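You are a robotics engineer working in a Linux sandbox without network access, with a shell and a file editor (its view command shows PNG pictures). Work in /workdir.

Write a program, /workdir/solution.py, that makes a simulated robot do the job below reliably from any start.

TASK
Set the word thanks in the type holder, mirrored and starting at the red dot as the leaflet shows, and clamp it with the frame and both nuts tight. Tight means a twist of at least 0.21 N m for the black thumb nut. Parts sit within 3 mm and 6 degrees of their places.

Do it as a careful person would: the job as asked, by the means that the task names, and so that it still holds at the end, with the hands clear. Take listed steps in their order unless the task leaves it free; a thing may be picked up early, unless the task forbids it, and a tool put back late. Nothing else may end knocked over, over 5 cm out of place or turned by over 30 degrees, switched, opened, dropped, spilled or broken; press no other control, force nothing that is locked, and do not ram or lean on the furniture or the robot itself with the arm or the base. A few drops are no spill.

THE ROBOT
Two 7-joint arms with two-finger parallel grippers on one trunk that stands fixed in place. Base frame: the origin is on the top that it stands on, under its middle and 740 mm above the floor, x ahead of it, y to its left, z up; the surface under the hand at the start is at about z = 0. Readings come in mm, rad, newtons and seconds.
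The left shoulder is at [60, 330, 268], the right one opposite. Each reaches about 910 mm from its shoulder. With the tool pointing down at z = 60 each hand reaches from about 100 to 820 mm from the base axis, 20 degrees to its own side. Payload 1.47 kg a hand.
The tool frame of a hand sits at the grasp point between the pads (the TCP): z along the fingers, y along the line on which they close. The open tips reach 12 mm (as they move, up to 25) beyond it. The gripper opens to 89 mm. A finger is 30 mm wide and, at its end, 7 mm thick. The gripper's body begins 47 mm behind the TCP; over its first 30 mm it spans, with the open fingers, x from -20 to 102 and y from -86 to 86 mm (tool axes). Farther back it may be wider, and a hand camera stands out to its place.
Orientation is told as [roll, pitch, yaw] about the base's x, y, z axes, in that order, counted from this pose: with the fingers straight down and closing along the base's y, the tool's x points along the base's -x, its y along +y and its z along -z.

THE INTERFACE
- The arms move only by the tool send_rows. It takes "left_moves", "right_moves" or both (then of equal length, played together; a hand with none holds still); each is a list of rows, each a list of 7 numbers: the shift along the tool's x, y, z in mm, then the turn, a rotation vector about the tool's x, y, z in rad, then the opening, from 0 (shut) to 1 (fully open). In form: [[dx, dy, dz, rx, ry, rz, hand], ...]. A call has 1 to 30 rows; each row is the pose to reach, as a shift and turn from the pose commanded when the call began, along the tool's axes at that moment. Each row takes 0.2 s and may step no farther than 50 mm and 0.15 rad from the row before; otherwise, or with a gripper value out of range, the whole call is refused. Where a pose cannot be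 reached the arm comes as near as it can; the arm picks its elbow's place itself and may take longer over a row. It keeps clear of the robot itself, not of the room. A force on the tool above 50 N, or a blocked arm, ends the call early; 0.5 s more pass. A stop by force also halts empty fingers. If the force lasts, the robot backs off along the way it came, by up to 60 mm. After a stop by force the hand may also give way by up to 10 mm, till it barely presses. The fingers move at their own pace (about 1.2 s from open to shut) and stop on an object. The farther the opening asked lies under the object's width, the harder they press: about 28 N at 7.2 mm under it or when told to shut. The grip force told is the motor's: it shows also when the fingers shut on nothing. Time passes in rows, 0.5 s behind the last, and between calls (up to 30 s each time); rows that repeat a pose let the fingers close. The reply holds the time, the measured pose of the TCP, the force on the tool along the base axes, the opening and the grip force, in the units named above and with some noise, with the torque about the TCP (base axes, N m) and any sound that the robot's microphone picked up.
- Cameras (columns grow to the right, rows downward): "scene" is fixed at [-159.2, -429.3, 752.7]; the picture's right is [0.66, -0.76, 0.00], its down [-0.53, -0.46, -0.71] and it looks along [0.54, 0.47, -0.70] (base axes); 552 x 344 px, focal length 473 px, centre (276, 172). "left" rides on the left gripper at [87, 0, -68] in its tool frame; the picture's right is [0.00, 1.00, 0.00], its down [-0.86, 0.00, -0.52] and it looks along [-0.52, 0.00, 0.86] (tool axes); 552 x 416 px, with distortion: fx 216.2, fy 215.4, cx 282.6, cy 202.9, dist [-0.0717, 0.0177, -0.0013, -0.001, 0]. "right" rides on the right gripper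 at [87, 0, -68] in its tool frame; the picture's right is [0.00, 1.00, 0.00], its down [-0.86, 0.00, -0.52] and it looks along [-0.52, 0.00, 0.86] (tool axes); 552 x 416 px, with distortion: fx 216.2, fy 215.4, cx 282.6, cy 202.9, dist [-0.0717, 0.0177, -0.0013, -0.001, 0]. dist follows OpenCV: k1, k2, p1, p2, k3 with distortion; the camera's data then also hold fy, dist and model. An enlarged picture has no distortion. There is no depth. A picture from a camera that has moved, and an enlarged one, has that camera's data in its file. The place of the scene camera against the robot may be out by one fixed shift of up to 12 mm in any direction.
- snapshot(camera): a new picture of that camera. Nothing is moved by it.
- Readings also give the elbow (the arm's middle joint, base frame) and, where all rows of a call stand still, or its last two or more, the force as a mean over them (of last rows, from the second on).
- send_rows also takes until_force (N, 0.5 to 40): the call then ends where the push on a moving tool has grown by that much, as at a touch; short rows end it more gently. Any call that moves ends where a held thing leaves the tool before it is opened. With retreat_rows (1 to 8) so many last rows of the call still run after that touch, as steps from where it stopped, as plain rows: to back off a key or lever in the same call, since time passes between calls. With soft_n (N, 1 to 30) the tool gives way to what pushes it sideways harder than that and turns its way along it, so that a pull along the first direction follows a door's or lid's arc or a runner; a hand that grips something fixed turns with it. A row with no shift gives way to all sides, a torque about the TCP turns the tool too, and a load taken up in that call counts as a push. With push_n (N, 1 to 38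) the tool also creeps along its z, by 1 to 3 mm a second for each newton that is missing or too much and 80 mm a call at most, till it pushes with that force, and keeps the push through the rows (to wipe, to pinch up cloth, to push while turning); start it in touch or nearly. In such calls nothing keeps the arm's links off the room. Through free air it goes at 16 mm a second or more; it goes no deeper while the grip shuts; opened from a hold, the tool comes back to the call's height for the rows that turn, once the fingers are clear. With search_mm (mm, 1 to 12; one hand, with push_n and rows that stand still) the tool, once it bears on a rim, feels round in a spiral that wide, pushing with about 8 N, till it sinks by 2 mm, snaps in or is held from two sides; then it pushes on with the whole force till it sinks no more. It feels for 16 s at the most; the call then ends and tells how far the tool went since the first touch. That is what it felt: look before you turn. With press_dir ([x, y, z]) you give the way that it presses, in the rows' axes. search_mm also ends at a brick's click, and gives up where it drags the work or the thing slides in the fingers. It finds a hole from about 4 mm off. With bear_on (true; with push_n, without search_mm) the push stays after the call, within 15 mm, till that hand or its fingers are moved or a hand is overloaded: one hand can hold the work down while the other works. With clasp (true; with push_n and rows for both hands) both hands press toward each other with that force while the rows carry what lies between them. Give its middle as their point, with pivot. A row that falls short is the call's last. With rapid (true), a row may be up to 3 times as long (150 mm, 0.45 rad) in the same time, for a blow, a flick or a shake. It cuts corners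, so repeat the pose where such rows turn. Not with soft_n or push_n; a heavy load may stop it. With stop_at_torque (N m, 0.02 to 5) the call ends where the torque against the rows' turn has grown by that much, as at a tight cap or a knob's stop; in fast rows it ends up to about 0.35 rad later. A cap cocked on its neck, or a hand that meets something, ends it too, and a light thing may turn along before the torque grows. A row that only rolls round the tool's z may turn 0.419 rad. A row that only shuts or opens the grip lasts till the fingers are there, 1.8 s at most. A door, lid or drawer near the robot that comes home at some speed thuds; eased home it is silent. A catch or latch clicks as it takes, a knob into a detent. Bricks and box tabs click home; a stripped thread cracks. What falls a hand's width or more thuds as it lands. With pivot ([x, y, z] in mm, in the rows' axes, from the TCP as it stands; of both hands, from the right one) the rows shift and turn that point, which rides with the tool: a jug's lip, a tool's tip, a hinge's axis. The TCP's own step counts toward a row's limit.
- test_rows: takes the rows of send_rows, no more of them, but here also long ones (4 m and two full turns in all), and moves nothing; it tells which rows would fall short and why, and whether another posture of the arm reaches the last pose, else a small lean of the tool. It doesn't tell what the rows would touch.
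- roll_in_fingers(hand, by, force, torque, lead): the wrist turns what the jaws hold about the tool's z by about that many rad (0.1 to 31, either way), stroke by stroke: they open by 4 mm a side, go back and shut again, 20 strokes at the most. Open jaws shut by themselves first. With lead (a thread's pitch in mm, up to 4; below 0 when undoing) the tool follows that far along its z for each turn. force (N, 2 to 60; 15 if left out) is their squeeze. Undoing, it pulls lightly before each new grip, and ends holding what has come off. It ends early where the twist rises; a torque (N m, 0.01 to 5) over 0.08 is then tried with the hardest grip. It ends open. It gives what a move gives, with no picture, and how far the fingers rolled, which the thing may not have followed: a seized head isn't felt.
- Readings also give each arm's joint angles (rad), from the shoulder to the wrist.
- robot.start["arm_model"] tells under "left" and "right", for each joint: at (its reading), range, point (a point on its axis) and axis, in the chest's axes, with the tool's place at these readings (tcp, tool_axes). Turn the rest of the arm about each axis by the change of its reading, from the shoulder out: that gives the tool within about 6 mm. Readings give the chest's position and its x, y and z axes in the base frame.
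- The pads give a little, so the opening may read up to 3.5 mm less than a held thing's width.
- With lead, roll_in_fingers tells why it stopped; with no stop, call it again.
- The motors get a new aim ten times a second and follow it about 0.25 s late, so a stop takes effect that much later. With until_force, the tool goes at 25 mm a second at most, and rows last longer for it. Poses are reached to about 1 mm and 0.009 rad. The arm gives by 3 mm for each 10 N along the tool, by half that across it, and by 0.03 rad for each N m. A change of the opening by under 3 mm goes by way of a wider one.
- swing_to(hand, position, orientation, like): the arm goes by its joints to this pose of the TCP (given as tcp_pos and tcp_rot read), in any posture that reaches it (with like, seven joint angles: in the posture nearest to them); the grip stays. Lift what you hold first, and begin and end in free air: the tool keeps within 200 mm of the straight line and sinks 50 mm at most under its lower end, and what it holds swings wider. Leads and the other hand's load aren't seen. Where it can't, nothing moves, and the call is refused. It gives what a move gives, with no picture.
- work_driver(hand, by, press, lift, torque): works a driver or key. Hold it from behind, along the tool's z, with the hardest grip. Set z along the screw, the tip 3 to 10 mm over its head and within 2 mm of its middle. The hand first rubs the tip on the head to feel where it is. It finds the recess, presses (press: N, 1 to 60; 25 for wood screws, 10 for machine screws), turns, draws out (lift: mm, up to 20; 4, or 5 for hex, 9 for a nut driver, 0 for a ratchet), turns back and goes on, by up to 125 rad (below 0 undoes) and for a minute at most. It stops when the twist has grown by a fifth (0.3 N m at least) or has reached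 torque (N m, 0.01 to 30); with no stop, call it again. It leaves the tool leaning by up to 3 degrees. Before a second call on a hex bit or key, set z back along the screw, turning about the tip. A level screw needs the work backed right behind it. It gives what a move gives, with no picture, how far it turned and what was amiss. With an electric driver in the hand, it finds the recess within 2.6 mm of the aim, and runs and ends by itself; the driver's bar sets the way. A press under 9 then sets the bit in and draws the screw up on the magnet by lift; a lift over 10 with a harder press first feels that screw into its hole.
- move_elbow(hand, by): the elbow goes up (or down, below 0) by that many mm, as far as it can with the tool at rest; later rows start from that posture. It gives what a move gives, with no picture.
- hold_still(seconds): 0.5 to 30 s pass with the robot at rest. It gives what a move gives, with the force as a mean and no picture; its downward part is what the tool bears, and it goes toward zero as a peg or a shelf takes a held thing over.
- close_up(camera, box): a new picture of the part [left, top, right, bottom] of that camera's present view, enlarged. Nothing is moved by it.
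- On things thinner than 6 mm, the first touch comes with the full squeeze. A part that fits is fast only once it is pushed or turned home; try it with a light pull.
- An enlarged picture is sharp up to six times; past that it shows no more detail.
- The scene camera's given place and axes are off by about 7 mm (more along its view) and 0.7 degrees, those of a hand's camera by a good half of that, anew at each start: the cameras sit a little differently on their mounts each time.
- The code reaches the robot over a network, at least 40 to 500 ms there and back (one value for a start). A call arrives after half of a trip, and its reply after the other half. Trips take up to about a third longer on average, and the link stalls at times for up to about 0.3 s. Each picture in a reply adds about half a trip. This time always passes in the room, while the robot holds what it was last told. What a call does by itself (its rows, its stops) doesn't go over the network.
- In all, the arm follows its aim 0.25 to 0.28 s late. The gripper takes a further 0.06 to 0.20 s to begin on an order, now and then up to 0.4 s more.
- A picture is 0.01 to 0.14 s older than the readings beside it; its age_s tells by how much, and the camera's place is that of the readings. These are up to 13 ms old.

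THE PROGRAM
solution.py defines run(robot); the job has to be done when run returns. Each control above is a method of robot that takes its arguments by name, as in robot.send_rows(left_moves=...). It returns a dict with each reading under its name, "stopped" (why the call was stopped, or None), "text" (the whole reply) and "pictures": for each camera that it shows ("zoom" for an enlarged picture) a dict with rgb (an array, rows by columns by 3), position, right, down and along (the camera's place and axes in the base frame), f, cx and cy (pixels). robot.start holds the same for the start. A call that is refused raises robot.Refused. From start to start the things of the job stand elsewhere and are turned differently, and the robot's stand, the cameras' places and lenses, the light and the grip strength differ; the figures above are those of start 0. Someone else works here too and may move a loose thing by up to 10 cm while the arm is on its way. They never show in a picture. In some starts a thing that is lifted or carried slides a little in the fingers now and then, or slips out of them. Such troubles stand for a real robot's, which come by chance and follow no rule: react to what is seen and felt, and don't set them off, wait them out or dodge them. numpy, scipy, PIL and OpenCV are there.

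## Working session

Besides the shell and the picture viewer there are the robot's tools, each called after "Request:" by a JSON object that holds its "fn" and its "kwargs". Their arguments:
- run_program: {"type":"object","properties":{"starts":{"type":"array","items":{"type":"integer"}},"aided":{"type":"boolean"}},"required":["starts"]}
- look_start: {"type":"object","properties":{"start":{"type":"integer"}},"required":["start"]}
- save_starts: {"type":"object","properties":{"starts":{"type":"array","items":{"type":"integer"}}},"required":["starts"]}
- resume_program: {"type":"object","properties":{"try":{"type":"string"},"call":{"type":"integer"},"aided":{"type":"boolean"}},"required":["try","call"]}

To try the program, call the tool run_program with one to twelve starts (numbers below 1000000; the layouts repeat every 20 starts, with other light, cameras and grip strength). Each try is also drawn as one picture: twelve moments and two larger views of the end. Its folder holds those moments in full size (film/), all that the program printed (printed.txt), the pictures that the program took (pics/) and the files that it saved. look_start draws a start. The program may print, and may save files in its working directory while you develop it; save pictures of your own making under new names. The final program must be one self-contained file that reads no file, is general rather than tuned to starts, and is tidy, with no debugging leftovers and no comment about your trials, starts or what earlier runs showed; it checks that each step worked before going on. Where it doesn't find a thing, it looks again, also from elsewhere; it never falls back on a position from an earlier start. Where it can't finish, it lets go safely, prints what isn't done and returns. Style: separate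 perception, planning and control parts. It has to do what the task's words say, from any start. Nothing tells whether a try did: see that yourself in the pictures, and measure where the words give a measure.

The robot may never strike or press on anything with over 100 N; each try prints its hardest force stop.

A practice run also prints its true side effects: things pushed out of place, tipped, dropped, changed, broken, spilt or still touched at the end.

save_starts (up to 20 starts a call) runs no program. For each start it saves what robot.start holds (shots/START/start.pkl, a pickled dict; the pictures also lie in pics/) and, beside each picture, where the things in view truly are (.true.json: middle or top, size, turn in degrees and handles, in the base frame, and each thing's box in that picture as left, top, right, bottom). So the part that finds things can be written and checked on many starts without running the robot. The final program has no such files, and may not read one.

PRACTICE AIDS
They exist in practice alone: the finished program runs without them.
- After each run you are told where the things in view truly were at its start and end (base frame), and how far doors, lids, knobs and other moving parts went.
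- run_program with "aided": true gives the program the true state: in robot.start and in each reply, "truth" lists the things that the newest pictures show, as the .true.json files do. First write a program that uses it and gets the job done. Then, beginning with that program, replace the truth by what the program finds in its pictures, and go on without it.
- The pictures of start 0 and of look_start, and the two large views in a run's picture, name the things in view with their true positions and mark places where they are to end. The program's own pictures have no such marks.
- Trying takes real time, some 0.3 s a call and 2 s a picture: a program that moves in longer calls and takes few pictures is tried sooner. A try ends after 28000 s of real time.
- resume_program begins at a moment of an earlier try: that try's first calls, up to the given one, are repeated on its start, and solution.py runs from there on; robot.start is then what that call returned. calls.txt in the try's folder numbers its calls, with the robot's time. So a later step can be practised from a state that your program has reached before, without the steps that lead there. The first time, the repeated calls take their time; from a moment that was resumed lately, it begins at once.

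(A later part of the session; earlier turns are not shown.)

```bash
cd /workdir && cat src/c_see.py
```

```text
# ======================================================================================
# Perception
# ======================================================================================

NOMINAL_MOUNT = shift(86.6, 0, -68.2) @ turn("y", -31.143) @ turn("z", 90)
MOUNT_SPREAD = np.array([10, 10, 10, 0.01, 0.01, 0.01])
EDGE_NOISE = 0.4  # mm per sample, made generous because neighbouring samples err alike
SURE, LIKELY = 0.78, 0.5  # scores
UPRIGHT = 40  # degrees of tilt at most
WORK_MIDDLE = (300, 0)
FREE = np.array([20, 20, 20, 0.5, 0.5, 0.5])
SAME_LEVEL = np.array([20, 20, 0.1, 0.001, 0.001, 0.5])


class Camera:
    """A hand camera's true place on its tool, and the offset of its reported poses."""

    def __init__(self, picture):
        self.lens = np.array([[picture["f"], 0, picture["cx"]],
                              [0, picture.get("fy", picture["f"]), picture["cy"]], [0, 0, 1]])
        self.distortion = np.array(picture.get("dist", np.zeros(5)), float)
        self.size = np.array(picture["rgb"].shape[1::-1])
        self.mount = NOMINAL_MOUNT
        self.offset = np.eye(4)
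        self.pairs = []

    def compare(self, reported, measured):
        """Takes in the tool's pose as a picture tells it and as the arm tells it."""
        self.pairs.append((reported, measured))
        axes = spin(np.mean([to_step(b @ inverse(a))[3:] for a, b in self.pairs], 0))
        self.offset = rigid(axes, np.mean([b[:3, 3] - axes @ a[:3, 3] for a, b in self.pairs], 0))

    def box(self, tool, points, margin):
        """The part of the plain picture that shows these points with a margin (mm)."""
        local = moved(inverse(tool @ self.mount), points)
        local[:, 2] = local[:, 2].clip(20)
        rays = at_height((local[:, :2] / local[:, 2:]).clip(-1.5, 1.5), 1)
        pixels = cv2.projectPoints(rays, np.zeros(3), np.zeros(3), self.lens, self.distortion)[0][:, 0]
        border = margin * self.lens[0, 0] / local[:, 2:]
        low = (pixels - border).min(0).clip(0, self.size - 40)
        high = (pixels + border).max(0).clip(low + 40, self.size)
        return [int(value) for value in (*low, *high)]


class View:
    """An enlarged picture of a hand camera."""

    def __init__(self, picture, camera, gap):
        self.camera, self.gap = camera, gap
        self.focal, self.centre = picture["f"], np.array([picture["cx"], picture["cy"]])
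        axes = Rotation.from_matrix(np.transpose([picture[key] for key in ("right", "down", "along")]))
        self.reported_tool = rigid(axes.as_matrix(), picture["position"]) @ inverse(NOMINAL_MOUNT)
        self.colours = cv2.GaussianBlur(picture["rgb"].astype(np.float32), (0, 0), 0.8)
        self.brightness = float(np.percentile(self.colours[::4, ::4, 0], 80))
        self.shades = np.log(self.colours + 0.15 * self.brightness + 1)
        self.size = np.array(self.colours.shape[1::-1])

    @property
    def tool(self):
        return self.camera.offset @ self.reported_tool

    @property
    def pose(self):
        return self.tool @ self.camera.mount

    @property
    def eye(self):
        return self.pose[:3, 3]

    def pixels(self, points):
        local = moved(inverse(self.pose), points)
        return local[..., :2] / local[..., 2:].clip(1) * self.focal + self.centre

    def inside(self, pixels):
        return ((pixels > 3) & (pixels < self.size - 4)).all(-1)

    def shows(self, points, others=(), margin=0.5):
        """Which points lie in the picture, hidden neither by the hand nor by other parts."""
        seen, eye = self.inside(self.pixels(points)), self.eye
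        for part in (Part(gripper_shape(round(self.gap)), self.tool), *others):
            seen &= ~part.hides(points, eye, margin)
        return seen


def sample(image, pixels):
    pixels = pixels.astype(np.float32)
    return cv2.remap(image, pixels[..., 0], pixels[..., 1], cv2.INTER_LINEAR, borderMode=cv2.BORDER_REPLICATE)


def ramp(values, zero, one):
    return np.clip((values - zero) / (one - zero), 0, 1)


def likeness(colour, rgb, brightness):
    """From 0 to 1, how much pixels look like one of the parts' colours."""
    red, green, blue = np.moveaxis(rgb + 2.0, -1, 0)
    if colour == "brass":
        glare = ramp(red / min(brightness, 220), 1.0, 1.1)
        return np.maximum(glare, ramp(blue / red, 0.58, 0.38) * ramp(green / red, 0.35, 0.5))
    if colour == "black":
        return ramp(np.maximum(red, blue) / brightness, 0.65, 0.45) * ramp(blue / red, 0.35, 0.55)
    if colour == "cream":
        return ramp(red / brightness, 0.5, 0.7) * ramp(blue / red, 0.3, 0.45)
    if colour == "blue":
        return ramp(blue / red, 1.05, 1.25)
    if colour == "red":
        return ramp(green / red, 0.72, 0.55) * ramp(blue / green, 0.6, 0.8)
    return ramp(blue / red, 0.7, 0.85) * ramp(blue / red, 1.45, 1.25)


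def colour_score(view, part, others=()):
    """The share of a part's visible skin that has its colours."""
    if not part.shape.dabs:
        return 1.0
    eye, values = view.eye, [np.zeros(1)]
    for colour, places, normal in part.shape.dabs:
        points = moved(part.pose, places)
        if unit(eye - points.mean(0)) @ part.pose[:3, :3] @ normal > 0.3:
            points = points[view.shows(points, others) & ~part.hides(points, eye, -0.1)]
            if len(points):
                values.append(likeness(colour, sample(view.colours, view.pixels(points)[None])[0], view.brightness))
    return float(np.concatenate(values).mean())


def facing_edges(part, eye):
    """Places, directions and weights of the edges that a part shows to an eye (own frame)."""
    edges, eye = part.shape.edges, moved(inverse(part.pose), eye)
    places, along, outward = edges[:, :3], edges[:, 3:6], edges[:, 6:9]
    across = np.cross(along, unit(places - eye))
    weights, across = length(across), unit(across)
    agreement = (across * outward).sum(1)
    outline = abs(agreement) > np.where(edges[:, 10] > 0, 0.707, 0.96)
    weights = weights * np.where(outline, 1, edges[:, 10])
    for solid in part.shape.solids:
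        weights[solid.hides(places, eye, -0.03)] = 0
    bulge = np.where(outline[:, None], across * np.sign(agreement)[:, None], outward)
    places = places + edges[:, 9:10] * (bulge - np.sqrt(2) * outward)
    keep = weights > 0.1
    return places[keep], along[keep], weights[keep]


class Matches:
    """For each visible edge sample of a part, the nearby edge in a view, as a plane of sight."""

    LEAST_CONTRAST = 0.02

    def __init__(self, view, part, others, reach):
        places, along, weights = facing_edges(part, view.eye)
        points = moved(part.pose, places)
        seen = view.shows(points, others) if part.shape.solids else view.inside(view.pixels(points))
        self.view, self.places, self.expected = view, places[seen], weights[seen]
        self.weights, self.planes, self.pixel = np.zeros(0), np.zeros((0, 3)), 1.0
        if not seen.any():
            return
        pixels = view.pixels(points[seen])
        tangents = unit(view.pixels(moved(part.pose, self.places + 0.1 * along[seen])) - pixels)
        normals = tangents[:, ::-1] * (1, -1)
        self.pixel = moved(inverse(view.pose), points[seen])[:, 2].mean() / view.focal
        offsets, contrast = self.strongest_steps(pixels, tangents, normals, max(2.0, reach / self.pixel))
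        rays = at_height((pixels + offsets[:, None] * normals - view.centre) / view.focal, 1)
        self.planes = unit(np.cross(rays, at_height(tangents, 0)))
        self.weights = self.expected * ramp(contrast, self.LEAST_CONTRAST, 2.5 * self.LEAST_CONTRAST)

    def strongest_steps(self, pixels, tangents, normals, reach):
        steps = 0.5 * np.arange(-int(2 * reach) - 2, int(2 * reach) + 3)
        lines = pixels[:, None] + steps[None, :, None] * normals[:, None]
        profiles = np.mean([sample(self.view.colours, lines + k * tangents[:, None]) for k in (-2, 0, 2)], 0)
        profiles /= profiles.mean(1, keepdims=True) + 0.15 * self.view.brightness + 1
        slopes = length(profiles[:, 2:] - profiles[:, :-2])
        before, here, after, steps = slopes[:, :-2], slopes[:, 1:-1], slopes[:, 2:], steps[2:-2]
        merit = np.sqrt(here) * (here > before) * (here >= after) * np.exp(-(steps / reach) ** 2)
        best = np.arange(len(pixels)), merit.argmax(1)
        bend = before[best] - 2 * here[best] + after[best] - 1e-9
        fraction = (0.5 * (before[best] - after[best]) / bend).clip(-1, 1)
        return steps[best[1]] + 0.5 * fraction, here[best] * (merit[best] > 0)

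    def misses(self, pose):
        """How far each sample lies off its plane, and how that changes with the pose."""
        relative = inverse(self.view.pose) @ pose
        planes = self.planes @ relative[:3, :3]
        return (moved(relative, self.places) * self.planes).sum(1), np.c_[planes, np.cross(self.places, planes)]

    def share(self, pose):
        """The share of the expected edges that is found in place."""
        close = ramp(abs(self.misses(pose)[0]) / max(0.3, self.pixel), 1.5, 0.8)
        return float(self.weights @ close / (self.expected.sum() + 3))


def align(start, sights, reaches, spread, others=()):
    """The pose near a start that lays the shape of each (view, shape) onto its edges."""
    pose, stiffness = start, (EDGE_NOISE / np.asarray(spread)) ** 2
    for reach in reaches:
        found = [Matches(view, Part(shape, pose), others, reach) for view, shape in sights]
        for _ in range(4):
            curvature, pull = np.diag(stiffness), stiffness * to_step(inverse(start) @ pose)
            for matches in found:
                misses, slopes = matches.misses(pose)
                scale = max(0.15, reach / 3, 0.5 * matches.pixel)
                weights = matches.weights / (1 + (misses / scale) ** 2) / max(1, 2.5 * matches.pixel) ** 2
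                curvature += slopes.T * weights @ slopes
                pull += slopes.T @ (weights * misses)
            pose = pose @ from_step(-np.linalg.solve(curvature, pull))
    return pose


def fit(part, views, reaches=(2, 1.5, 1.2, 0.7, 0.4), spread=FREE, others=()):
    return Part(part.shape, align(part.pose, [(view, part.shape) for view in views], reaches, spread, others))


def score(part, views, others=()):
    """From 0 to 1, how well a part's edges and colours agree with the views."""
    return float(np.mean([Matches(view, part, others, 0.6).share(part.pose) * colour_score(view, part, others)
                          for view in views]))


def edge_maps(view, centre, half, cell, bins):
    """For each direction, how strong an edge the view shows over a level square."""
    steps = np.arange(-half, half + 1) * cell
    pixels = view.pixels(grid(steps, steps, [0]) + centre).reshape(len(steps), len(steps), 2)
    blur = 0.4 * cell * view.focal / length(view.eye - centre)
    flat = sample(cv2.GaussianBlur(view.shades, (0, 0), blur), pixels)
    along_x, along_y = (cv2.Sobel(flat, -1, *order) / 8 for order in ((0, 1), (1, 0)))
    doubled = ((along_x + 1j * along_y) ** 2).sum(-1)
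    strength, phase = view.inside(pixels) * abs(doubled) / (abs(doubled) + 0.04 ** 2), np.angle(doubled)
    return np.float32([cv2.GaussianBlur(strength * (np.cos(phase - 2 * np.pi * k / bins).clip(0) ** 2 - 0.15),
                                        (0, 0), 0.8) for k in range(bins)])


def sweep(views, guesses, radius, cell, peaks=1):
    """Slides each guessed part over a level square; gives (merit, part) for its best places."""
    bins, slide = 12, int(radius / cell)
    centre = np.mean([guess.middle for guess in guesses], 0)
    half = slide + int(1.5 * max(guess.shape.radius for guess in guesses) / cell) + 4
    windows = [np.lib.stride_tricks.sliding_window_view(edge_maps(view, centre, half, cell, bins),
                                                        (2 * slide + 1,) * 2, (1, 2)) for view in views]
    eyes, results = [view.eye for view in views], []
    for guess in guesses:
        merits = 0
        for eye, window in zip(eyes, windows):
            places, along, weights = (values[::2] for values in facing_edges(guess, eye))
            rays = moved(guess.pose, np.array([places, places + 0.1 * along])) - eye
            spots, ahead = (rays * (centre[2] - eye[2]) / rays[..., 2:] + eye - centre)[..., :2]
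            normal = np.arctan2(*(ahead - spots).T[::-1]) + np.pi / 2
            cells = (np.round(spots / cell).astype(int) + half - slide).clip(0, 2 * (half - slide))
            patches = window[np.round(normal / np.pi * bins).astype(int) % bins, cells[:, 0], cells[:, 1]]
            merits = merits + np.tensordot(np.float32(weights), patches, 1) / (weights.sum() + 10)
        for _ in range(peaks):
            row, column = np.unravel_index(merits.argmax(), merits.shape)
            results.append((float(merits.max()), guess.carried(shift((row - slide) * cell, (column - slide) * cell))))
            cv2.circle(merits, (int(column), int(row)), int(45 / cell), 0, -1)
    return results


def leaders(candidates, count):
    """The best of (merit, part), leaving out near copies."""
    chosen = []
    for _, part in sorted(candidates, key=lambda candidate: -candidate[0]):
        if not any(near(part.pose, other.pose, 8, 14) for other in chosen):
            chosen.append(part)
        if len(chosen) == count:
            break
    return chosen


def calibrate(finger_views):
    """Finds the camera's place on its tool from views of the fingers."""
    view = finger_views[0]
    guesses = [Part(finger_outline(view.gap), shift(z=height) @ view.tool) for height in range(-12, 13, 2)]
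    fingers = leaders(sweep([view], guesses, 16, 0.4), 1)[0]
    sights = [(view, finger_outline(view.gap)) for view in finger_views]
    view.camera.mount = inverse(align(fingers.pose, sights, (1, 1, 0.6, 0.4), MOUNT_SPREAD)) @ view.pose


def best_of(parts, views, others=()):
    """(score, part) for the part that agrees best with the views."""
    return max(((score(part, views, others), part) for part in parts), key=lambda pair: pair[0])


def find_board(views):
    guesses = [Part(BOARD, shift(*WORK_MIDDLE) @ turn("z", yaw)) for yaw in range(-12, 13)]
    return best_of([fit(part, views, (6, 4, 3, 2), SAME_LEVEL) for part in leaders(sweep(views, guesses, 220, 4), 3)],
                   views)


def spot_bars(views, shape, first):
    """Likely places of the holder or the frame in wide views, level with a first pose and within half a turn of it."""
    guesses = [Part(shape, shift(*WORK_MIDDLE) @ first @ yaw) for yaw in yaws(3, 180)]
    parts = [fit(part, views, (4, 3, 2), SAME_LEVEL) for part in leaders(sweep(views, guesses, 300, 3, 3), 8)]
    return sorted(parts, key=lambda part: -score(part, views))


def spot_small_things(view, known):
    """Places where a wide view shows a spot that stands out from the surface round it."""
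    cell, height = 2.0, 18
    xs, ys = np.arange(0, 640, cell), np.arange(-640, 640, cell)
    points = grid(xs, ys, [height])
    flat = sample(np.uint8(view.colours), view.pixels(points).reshape(len(xs), len(ys), 2))
    ratio = np.log((flat + 12.0) / (cv2.medianBlur(flat, 51) + 12.0))
    spots = (ratio[..., 2] < -0.6) | (ratio[..., 2] - ratio[..., 0] < -0.35)
    spots = cv2.morphologyEx(np.uint8(spots), cv2.MORPH_CLOSE, np.ones((5, 5)))
    spots[spots > 0] = view.shows(points[spots.ravel() > 0], known, 4)
    share = cv2.GaussianBlur(np.float32(cv2.morphologyEx(spots, cv2.MORPH_OPEN, np.ones((5, 5)))), (0, 0), 5)
    peaks = ((share == cv2.dilate(share, np.ones((15, 15)))) & (share > 0.2)).ravel()
    return points[peaks][np.argsort(-share.ravel()[peaks])]


def rested(shape, attitude, place, floor):
    """A part in an attitude with its middle over a place and its lowest corner on the floor."""
    pose = attitude @ shift(*-shape.middle)
    return Part(shape, shift(*place[:2], floor - moved(pose, shape.cloud)[:, 2].min()) @ pose)


def upright_attitudes(shape):
    return yaws(10, 360 / shape.symmetry)


def fallen_attitudes(shape):
    if shape is NUT:
        return [yaw @ turn("x", 90) for yaw in yaws(10)] + [yaw @ turn("x", 180) for yaw in yaws(10, 30)]
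    falls = [turn("y", 90), turn("x", 103), turn("x", 180), turn("y", -90), turn("x", -103)]
    return [yaw @ fall for fall in falls[:3 if shape.symmetry == 2 else 5] for yaw in yaws(10)]


def brink(board, place):
    """The point of the board's upper edge next to a place, with x pointing off the board."""
    sides = [board.pose @ turn("z", 90 * k) @ shift(BOARD_HALF[k % 2], 0, BOARD_TOP) for k in range(4)]
    side = max(sides, key=lambda side: moved(inverse(side), place)[0])
    return side @ shift(y=moved(inverse(side), place)[1])


def beyond_board(board, place):
    return moved(inverse(brink(board, place)), place)[0]


def tipped(part, board):
    """A part that stands level with the board's top, tipped over its edge down to the table."""
    hinge = brink(board, part.middle)
    points = moved(inverse(hinge) @ part.pose, part.shape.cloud)
    lean = np.degrees(np.arcsin(BOARD_TOP / points[points[:, 2] < 0.5, 0].max(initial=2 * BOARD_TOP)))
    return Part(part.shape, hinge @ turn("y", lean) @ inverse(hinge) @ part.pose)


def ways_to_rest(shape, attitude, place, board):
    beyond = beyond_board(board, place)
    ways = [rested(shape, attitude, place, BOARD_TOP * (beyond < 5))]
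    if -12 < beyond < 30:
        ways += [tipped(rested(shape, attitude, moved(brink(board, place), (out, 0, 0)), BOARD_TOP), board)
                 for out in (1, 9)]
    return ways


def best_match(views, guesses, radius, others=(), spread=FREE):
    """(score, part) for the best of the guesses after sliding and fitting them."""
    parts = leaders(sweep(views, guesses, radius, min(1.0, 0.5 + guesses[0].shape.radius / 100)), 3)
    parts = [fit(part, views, spread=spread, others=others) for part in parts]
    if guesses[0].shape is FRAME:  # few edges tell its place along its length
        parts += [fit(Part(FRAME, parts[0].pose @ shift(x)), views, (1, 0.7, 0.4), spread, others) for x in range(-5, 6)]
    return best_of(parts, views, others)


def turned_about(part, degrees):
    """The part turned about its own z by each of the angles."""
    return [Part(part.shape, part.pose @ turn("z", yaw)) for yaw in degrees]


def settle_holder(views, rough, board, others=()):
    """(score, part) for the holder near a rough place: on the board, on the table or leaning."""
    def rests(part):
        level = Part(part.shape, shift(*part.middle[:2], BOARD_TOP) @ heading(part.pose))
        drift = (level.middle - tipped(level, board).middle)[:2]
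        return [level, tipped(level.carried(shift(*drift)), board), level.carried(shift(z=-BOARD_TOP))]

    found = []
    for way in range(1 if beyond_board(board, rough.middle) < -15 else 3):
        part = best_match(views, turned_about(rests(rough)[way], np.arange(-4, 5)), 10, others, SAME_LEVEL)[1]
        found.append(fit(rests(part)[way], views, (1.2, 0.7, 0.4), SAME_LEVEL, others))
    return best_of(found, views, others)


def dot_redness(view, holder):
    """How red the view is where the holder's dot should be."""
    points = moved(holder.pose, grid(np.arange(-2.5, 3), np.arange(-2.5, 3), [0]) + RED_DOT)
    return float(likeness("red", sample(view.colours, view.pixels(points)[None]), view.brightness).mean())


def grounded(part, eye, supports):
    """One view tells depth and tilt poorly. So a nearly level part is levelled, and one that nearly
    rests on a support or the table is slid along the line of sight until it does."""
    sight = part.middle - eye
    if tilt(part.pose) < 200 / part.shape.radius:
        part = Part(part.shape, shift(*part.middle) @ heading(part.pose) @ shift(*-part.shape.middle))
    shares = np.linspace(-0.035, 0.035, 71)
    rooms = np.array([clearance(part.carried(shift(*share * sight)), supports) for share in shares])
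    return part.carried(shift(*shares[np.argmax(rooms < 0)] * sight)) if rooms[0] > 0 > rooms[-1] else part


def identify(views, place, board, shapes, others=()):
    """(score, part) for the type or nut that the views show near a place."""
    found = []
    for attitudes in (upright_attitudes, fallen_attitudes):
        for shape in shapes:
            guesses = [way for attitude in attitudes(shape) for way in ways_to_rest(shape, attitude, place, board)]
            found.append(best_match(views, guesses, 18, others))
        found.sort(key=lambda pair: -pair[0])
        if found[0][0] > SURE:
            break
    return found[0][0], grounded(found[0][1], views[0].eye, [board])


class Scene:
    """What is known of the things on the table."""

    def __init__(self, shoulders):
        self.stand = Part(stand_shape(shoulders), np.eye(4))
        self.board = None
        self.holder = None  # with all that has been set in it
        self.seated = {}  # for each filled seat, the part in the holder's frame
        self.loose = []

    @property
    def fixtures(self):
        return [self.stand] + ([Part(SURROUNDINGS, self.board.pose)] if self.board else [])

    def things(self, but=None):
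        return [part for part in (self.holder, *self.loose) if part not in (None, but)]

    def forget(self, part):
        self.loose = [other for other in self.loose if other is not part]

    def fill(self, seat, part):
        """Notes a part as sitting in a seat; with None, the seat as empty."""
        self.seated.pop(seat, None)
        if part:
            self.seated[seat] = part.carried(inverse(self.holder.pose))
        self.holder = Part(joined("holder", [Part(HOLDER, np.eye(4)), *self.seated.values()]), self.holder.pose)

    def unaccounted(self):
        """The small shapes that a newly seen thing may have. Only an upright letter is surely read."""
        sure = [part.shape for part in (*self.loose, *self.seated.values()) if tilt(part.pose) < UPRIGHT]
        return [shape for shape in (*TYPES.values(), NUT) if sure.count(shape) < (2 if shape is NUT else 1)]
```

```bash
cd /workdir && cat src/d_arm.py src/e_plan.py
```

```text
# ======================================================================================
# Planning: the arms
# ======================================================================================

class Arm:
    """The kinematics of one arm in its elbow-up posture."""

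    FREE_JOINTS = [0, 1, 3, 4, 5, 6]

    def __init__(self, model, chest):
        self.zero = np.array(model["at"])
        self.points = moved(chest, model["point"])
        self.axes = unit(np.array(model["axis"]) @ chest[:3, :3].T)
        self.tool = chest @ rigid(np.transpose(model["tool_axes"]), model["tcp"])
        self.shoulder = self.points[0]

    def forward(self, joints):
        """The tool's pose, and each joint's place and axis."""
        axes, origin = np.eye(3), np.zeros(3)
        places, directions = np.empty((7, 3)), np.empty((7, 3))
        for i, (point, axis) in enumerate(zip(self.points, self.axes)):
            places[i], directions[i] = axes @ point + origin, axes @ axis
            axes = axes @ spin(axis * (joints[i] - self.zero[i]))
            origin = places[i] - axes @ point
        return rigid(axes, origin) @ self.tool, places, directions

    def first_guess(self, goal):
        reach = moved(goal, (0, 0, -250)) - self.shoulder
        joints = np.array([np.arctan2(reach[1], reach[0]) * self.axes[0, 2], 0, 0, 2, 0, 1.2, 0])
        pose, _, directions = self.forward(joints)
        joints[6] = np.arctan2(np.cross(pose[:3, 0], goal[:3, 0]) @ directions[6],
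                               pose[:3, 0] @ goal[:3, 0])
        return joints

    def solve(self, goal, seed=None):
        """Joint angles that reach a pose, or None."""
        joints = self.first_guess(goal) if seed is None else seed.copy()
        for _ in range(40):
            pose, places, directions = self.forward(joints)
            twist = cv2.Rodrigues(goal[:3, :3] @ pose[:3, :3].T)[0].ravel()
            error = np.r_[(goal[:3, 3] - pose[:3, 3]) / 300, twist]
            if length(error) < 0.004:
                if seed is None:
                    joints[[4, 6]] = (joints[[4, 6]] + np.pi) % (2 * np.pi) - np.pi
                return joints
            slopes = np.c_[np.cross(directions, pose[:3, 3] - places) / 300, directions]
            slopes = slopes[self.FREE_JOINTS]
            step = np.linalg.solve(slopes @ slopes.T + 1e-3 * np.eye(6), slopes @ error)
            joints[self.FREE_JOINTS] += step * min(1, 0.35 / abs(step).max())
        return None

    def forearm(self, joints):
        """Points along the forearm, from the elbow to the wrist."""
        return np.linspace(*self.forward(joints)[1][[3, 5]], 6)

    def parts(self, joints):
        """The arm with its open hand, as obstacles to the other one."""
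        tool, places, _ = self.forward(joints)
        return [rod(places[1], places[3], 75), rod(places[3], places[5], 65), Part(hand_shape(FULL_GAP), tool)]

    @staticmethod
    def strain(joints):
        """0 for an easy posture, rising toward the joints' ends; infinite beyond them."""
        excess = np.array([(joints[3] - 2.7) / 0.4, (0.9 - joints[3]) / 0.4,
                           (abs(joints[4]) - 1.2) / 1.2, (0.45 - abs(joints[5])) / 0.35,
                           (abs(joints[6]) - 2.3) / 0.6]).clip(0)
        return np.inf if excess.max() > 1 else float(excess @ excess)


# ======================================================================================
# Planning: grips and moves
# ======================================================================================

FINGER_PLAY = 10.0  # how much wider than a part the fingers open
STAND_OFF = 70.0  # from how far behind a grip the part is looked at
FOREARM_RADII = np.array([75, 55, 48, 48, 48, 48])  # from the elbow to the wrist
STEEPEST_TOOL = 62.0
TRAVEL_HEIGHTS = (110, 0, 150, 200, 270)  # the usual one first
SIDESTEPS = [(-70, 0, 30), (50, 0, 30), (-20, -90, 10), (-20, 90, 10)]
DETOURS = [(-55, 400, 160), (-40, 290, 200), (-25, 240, 220), (0, 240, 200), (25, 240, 200)]  # bearing, radius, height


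@dataclass(eq=False)
class Grip:
    """The tool's pose in a part's frame and the width that the fingers close on."""

    tool: np.ndarray
    width: float
    weakness: float = 0.0


@dataclass(eq=False)
class Move:
    """A hand takes a part to its seat or, with a goal, sets it down elsewhere."""

    cost: float
    hand: "Hand"
    grip: Grip
    goal: np.ndarray = None

    def __lt__(self, other):
        return self.cost < other.cost


NO_MOVE = Move(np.inf, None, None)
EASY = 1.8  # a move that costs less is taken without a search for a better one


def forearm_room(arm, joints, obstacles):
    points = arm.forearm(joints)
    return min((obstacle.distance(points) - FOREARM_RADII).min() for obstacle in obstacles)


def effort(first, last):
    """About how many seconds a swing between two postures takes."""
    return 0.8 + abs(last - first).max()


def round_shoulder(hand, bearing, radius, height, yaw):
    """An upright tool pose, given from the hand's shoulder; the bearing counts outward."""
    return (shift(*hand.arm.shoulder[:2]) @ turn("z", hand.sign * bearing) @ shift(radius, 0, height)
            @ turn("z", hand.sign * yaw) @ DOWN)


def setting_grips(shape):
    """Grips from above with which a part can be seated."""
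    if shape is NUT:
        width, x, tips, turns = NUT_FLATS, 0, (4.5, 6.5, 8.5), yaws(30)
    elif shape is FRAME:
        width, x, tips, turns = FRAME_WIDTH, 0, (-2.5, 1.2), yaws(180)
    else:  # the fingers stay clear of the side that is to meet the letter before
        width, x, tips, turns = TYPE_DEPTH, shape.corners[:, 0].max() - FINGER_HALF - 3, (16, 20), yaws(180)
    return [Grip(flip @ shift(x, 0, tip + tip_reach(width)) @ yaw @ DOWN, width, 0.3 * rank)
            for flip in yaws(180 if x and shape.symmetry == 2 else 360)
            for yaw in turns for rank, tip in enumerate(tips)]


def grip_faces(shape):
    """Pairs of opposite faces: their middle with y across them, their distance and half sizes."""
    if shape is NUT:
        return [(shift(z=8.5) @ yaw, NUT_FLATS, (3, 5)) for yaw in yaws(30, 180)]
    if shape is FRAME:
        return [(shift(x, 0, FRAME_HEIGHT / 2), FRAME_WIDTH, (12, 2)) for x in (0, -30, 30)]
    half, body = shape.corners[:, 0].max(), shift(z=(FOOT_HEIGHT + TYPE_HEIGHT) / 2)
    return [(body, TYPE_DEPTH, (half, 11)), (shift(z=FOOT_HEIGHT / 2), FOOT_DEPTH, (half, 6)),
            (shift(z=TYPE_HEIGHT / 2) @ turn("z", 90), 2 * half, (TYPE_DEPTH / 2, 16))]


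def turning_grips(part, attitude, obstacles):
    """Grips with which a part can be taken as it lies and set down in another attitude."""
    ground = moved(attitude, part.shape.cloud)[:, 2].min()
    for middle, width, (half_x, half_z) in grip_faces(part.shape):
        face = moved(middle, grid(np.linspace(-half_x, half_x, 9), [0], np.linspace(-half_z, half_z, 9)))
        fingers = Shape("fingers", gripper_shape(width + 7).solids[:4])
        for roll in np.arange(0, 360, 7.5):
            tool = middle @ turn("y", roll)
            if max(tilt(pose @ tool @ DOWN) for pose in (part.pose, attitude)) > STEEPEST_TOOL:
                continue
            options = []
            for aside, depth in grid(np.arange(-16, 17, 4), np.arange(-6, 13)):
                pose = tool @ shift(aside, 0, depth - tip_reach(width))
                x, _, z = moved(inverse(pose), face).T
                options.append((np.mean((abs(x) < 14) & (z < tip_reach(width) - 1)) - abs(aside) / 400, pose))
            for cover, pose in sorted(options, key=lambda option: -option[0]):
                points = moved(pose, fingers.cloud)
                if (cover > 0.18 and moved(attitude, points)[:, 2].min() > ground + 2.5
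                        and moved(part.pose, points)[:, 2].min() > 2
                        and Part(fingers, pose).distance(part.shape.cloud).min() > 3
                        and clearance(Part(fingers, part.pose @ pose), obstacles) > 2):
                    yield from (Grip(pose @ yaw, width, 1 - cover) for yaw in yaws(180))
                    break


class Roadmap:
    """Finds ways that keep an arm and its load clear of everything. A stop is (tool pose, joints)."""

    def __init__(self, hand, obstacles, barred):
        self.hand, self.arm, self.obstacles, self.barred = hand, hand.arm, obstacles, barred

    def room(self, joints):
        tool = self.arm.forward(joints)[0]
        return min(forearm_room(self.arm, joints, self.obstacles),
                   *(clearance(body.carried(tool), self.obstacles) for body in self.hand.bodies))

    def free(self, first, last):
        rooms = self.room(first), self.room(last)
        least = min(rooms[0] - 2, 0.6 * np.clip(min(rooms), 0, 20))
        postures = np.linspace(first, last, int(10 * effort(first, last)))[1:-1]
        return rooms[1] > least and all(self.room(joints) > least for joints in postures)

    def stops(self, poses):
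        pairs = [(pose, self.arm.solve(pose)) for pose in poses if not any(near(pose, bar, 1, 1) for bar in self.barred)]
        return [(pose, joints) for pose, joints in pairs if joints is not None and self.arm.strain(joints) < np.inf]

    def above(self, pose, joints):
        """The stops straight above one that can be reached from it."""
        poses = [shift(z=rise) @ pose for rise in {max(0.0, z - pose[2, 3]) for z in TRAVEL_HEIGHTS}]
        pairs = [(pose, self.arm.solve(pose, joints)) for pose in poses]
        return [(pose, raised) for pose, raised in pairs if raised is not None and self.free(joints, raised)]

    def route(self, goal):
        """The quickest way: the hand rises to the first stop, swings to the others and sinks to the goal."""
        hand = self.hand
        detours = [round_shoulder(hand, *detour, yaw) for detour in DETOURS for yaw in (90, 180, 270)]
        detours += [shift(*step) @ pose for step in SIDESTEPS for pose in (hand.aim, goal)]
        ends = self.stops(pose for end in self.stops([goal]) for pose, _ in self.above(*end))
        targets = ends + [stop for stop in self.stops(detours) if self.room(stop[1]) > 5]
        stops = targets + self.above(hand.aim, hand.joints)
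        climbs = [abs(pose[2, 3] - TRAVEL_HEIGHTS[0]) / 100 for pose, _ in stops]
        queue, reached = [(0.0, climbs[index], [index]) for index in range(len(targets), len(stops))], set()
        while queue and ends:
            _, spent, way = heapq.heappop(queue)
            joints = stops[way[-1]][1]
            if way[-1] in reached or len(way) > 1 and not self.free(stops[way[-2]][1], joints):
                continue
            if way[-1] < len(ends):
                return [stops[index] for index in way]
            reached.add(way[-1])
            for index, (_, posture) in enumerate(targets):
                total = spent + effort(joints, posture)
                rest = climbs[index] if index < len(ends) else effort(posture, ends[0][1])
                heapq.heappush(queue, (total + rest, total, way + [index]))
        raise Setback(f"no free way for the {hand.side} hand")


class Planner:
    """Chooses hands, grips, free places and routes."""

    def __init__(self, scene, hands):
        self.scene, self.hands = scene, hands
        self.failures = []  # (hand, tool pose) of grips that did not work

    def obstacles(self, but=None):
        return [part for part in (self.scene.board, *self.scene.fixtures, *self.scene.things(but)) if part]

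    def other(self, hand):
        return next(other for other in self.hands if other is not hand)

    @lru_cache(maxsize=None)
    def parking(self, hand):
        """The free pose that keeps a hand farthest out of the other one's way."""
        bodies = [Part(hand_shape(FULL_GAP), round_shoulder(hand, bearing, 245, 220, yaw))
                  for bearing in range(-10, 51, 5) for yaw in range(60, 301, 30)]
        return max(bodies, key=lambda body: (min(20, clearance(body, self.scene.fixtures)),
                                             (hand.sign * moved(body.pose, body.shape.cloud)[:, 1]).min())).pose

    @lru_cache(maxsize=None)
    def parked(self, hand):
        return hand.arm.parts(hand.arm.solve(self.parking(hand)))

    def cost(self, hand, tool, gaps, but=None):
        """How awkward a tool pose is; infinite where it cannot be reached or something is in the way."""
        bodies = [Part(hand_shape(round(gap)), tool) for gap in gaps]
        room = min(clearance(body, self.obstacles(but)) for body in bodies)
        joints = hand.arm.solve(tool) if room > 0.5 else None
        if joints is None:
            return np.inf
        fixtures = self.scene.fixtures + self.parked(self.other(hand))
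        elbow_room = min(forearm_room(hand.arm, joints, fixtures), clearance(bodies[0], fixtures))
        crowding = 0.5 / room + (1 - elbow_room / 30) ** 2 / 2 if elbow_room > 0 else np.inf
        crossing = max(0.0, 100 - hand.sign * tool[1, 3]) / 800
        failures = sum(other is hand and near(tool, pose, 15, 20) for other, pose in self.failures)
        turning = abs(joints - hand.joints).max() / 30
        return hand.arm.strain(joints) + crowding + crossing + turning + failures + tilt(tool @ DOWN) / 200

    def grip_cost(self, hand, pose, grip, but=None):
        """The cost of holding a part at a pose with a grip, and of the way there."""
        tool, wide = pose @ grip.tool, grip.width + FINGER_PLAY
        cost = self.cost(hand, tool, (wide, grip.width), but)
        return cost if cost == np.inf else max(cost, self.cost(hand, tool @ shift(z=-STAND_OFF), (wide,), but))

    def seating(self, hand, grip, seat, but=None):
        """(cost, twin) for the easiest way to fill a seat with a part held by a grip."""
        return min(((self.grip_cost(hand, self.scene.holder.pose @ twin.pose, grip, but), twin)
                    for twin in seat.twins()), key=lambda pair: pair[0])

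    def picks(self, part, grips, count):
        """For each hand the easiest moves that take a part with one of the grips, sorted by cost."""
        moves = []
        for hand in self.hands:
            own = [Move(grip.weakness + self.grip_cost(hand, part.pose, grip, part), hand, grip) for grip in grips]
            moves += sorted(own)[:count]
        return sorted(move for move in moves if move.cost < np.inf)

    def seating_move(self, part, seat):
        moves = self.picks(part, setting_grips(part.shape), 6) if tilt(part.pose) < UPRIGHT else []
        for move in moves:
            move.cost += self.seating(move.hand, move.grip, seat, part)[0]
        return min(moves, default=NO_MOVE)

    def free_places(self, hand, shape, but=None):
        """Some places on the board with room round them, the handiest first."""
        places = moved(self.scene.board.pose, grid(np.arange(-110, 91, 20), np.arange(-260, 261, 20), [RAIL_TOP - 2]))
        room = np.min([part.distance(places) for part in (*self.scene.fixtures, *self.scene.things(but))], 0)
        merit = room.clip(max=70) - abs(length((places - hand.arm.shoulder)[:, :2]) - 380) / 6
        merit[room < min(35, shape.radius + 10)] = -np.inf
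        for _ in range(4):
            if merit.max() > -np.inf:
                place = places[merit.argmax()]
                merit[length(places - place) < 70] = -np.inf
                yield place

    def set_downs(self, hand, shape, grip, attitude, but=None):
        """Poses at which a hand can set a part down in an attitude, the easy ones first."""
        goals = [rested(shape, yaw @ attitude, place, BOARD_TOP)
                 for place in self.free_places(hand, shape, but) for yaw in yaws(30)]
        goals = [(self.grip_cost(hand, goal.pose, grip, but), goal.pose) for goal in goals
                 if clearance(goal, self.scene.fixtures + self.scene.things(but)) > 5]
        return [pose for cost, pose in sorted(goals, key=itemgetter(0)) if cost < np.inf]

    def turning_move(self, part, attitude, sequel=None):
        """Sets a part down in an attitude, if possible so that the move which the sequel plans is easy."""
        best = NO_MOVE
        for move in self.picks(part, list(turning_grips(part, attitude, self.obstacles(part))), 3):
            for goal in self.set_downs(move.hand, part.shape, move.grip, attitude, part)[:20]:
                excess = np.clip(sequel(Part(part.shape, goal)).cost - EASY, 0, 3) if sequel else 0
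                best = min(best, Move(move.cost + excess, move.hand, move.grip, goal))
                if not excess:
                    return best
        return best

    def next_move(self, part, seat):
        """Takes a part to its seat. Where that is not easy, stands it or else lays it in a free place."""
        def to_seat(part):
            return self.seating_move(part, seat)

        def stand_up(part):
            return self.turning_move(part, np.eye(4))

        plans = [to_seat, lambda part: self.turning_move(part, np.eye(4), part.shape is seat.shape and to_seat)]
        if part.shape is not FRAME:
            plans += [partial(self.turning_move, attitude=turn("y", side), sequel=stand_up) for side in (90, -90)]
        best = NO_MOVE
        for plan in plans:
            if best.cost >= EASY:
                best = min(best, plan(part))
        if best.cost == np.inf:
            raise Setback(f"no hand can take the {part.shape.name} where it is")
        return best

    def strokes(self, nut):
        """(hand, tool pose, degrees): where and how far a hand can turn a seated nut in one stroke."""
        options = []
        for hand in self.hands:
            tools = [nut.pose @ shift(z=7 + tip_reach(NUT_FLATS)) @ DOWN @ yaw for yaw in yaws(15)]
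            costs = [self.grip_cost(hand, tool, Grip(np.eye(4), NUT_FLATS + 4)) for tool in tools] * 2
            options += [(max(costs[first:first + steps + 1]) + 4 / steps, hand, tools[first], 15 * steps)
                        for first in range(0, 24, 2) for steps in range(2, 11, 2)]
        cost, *stroke = min(options, key=lambda option: option[0])
        if cost == np.inf:
            raise Setback("no hand has room to turn the nut")
        return stroke

    def lift(self, hand):
        """The pose to which a hand lifts what it has taken: straight up, or back where that is roomier."""
        return max((shift(z=30) @ hand.aim, shift(z=5) @ hand.aim @ shift(z=-50)),
                   key=lambda tool: min(10, *(clearance(body.carried(tool), self.obstacles()) for body in hand.bodies)))

    def route(self, hand, goal, barred):
        other = self.other(hand)
        return Roadmap(hand, self.obstacles() + other.arm.parts(other.joints), barred).route(goal)
```

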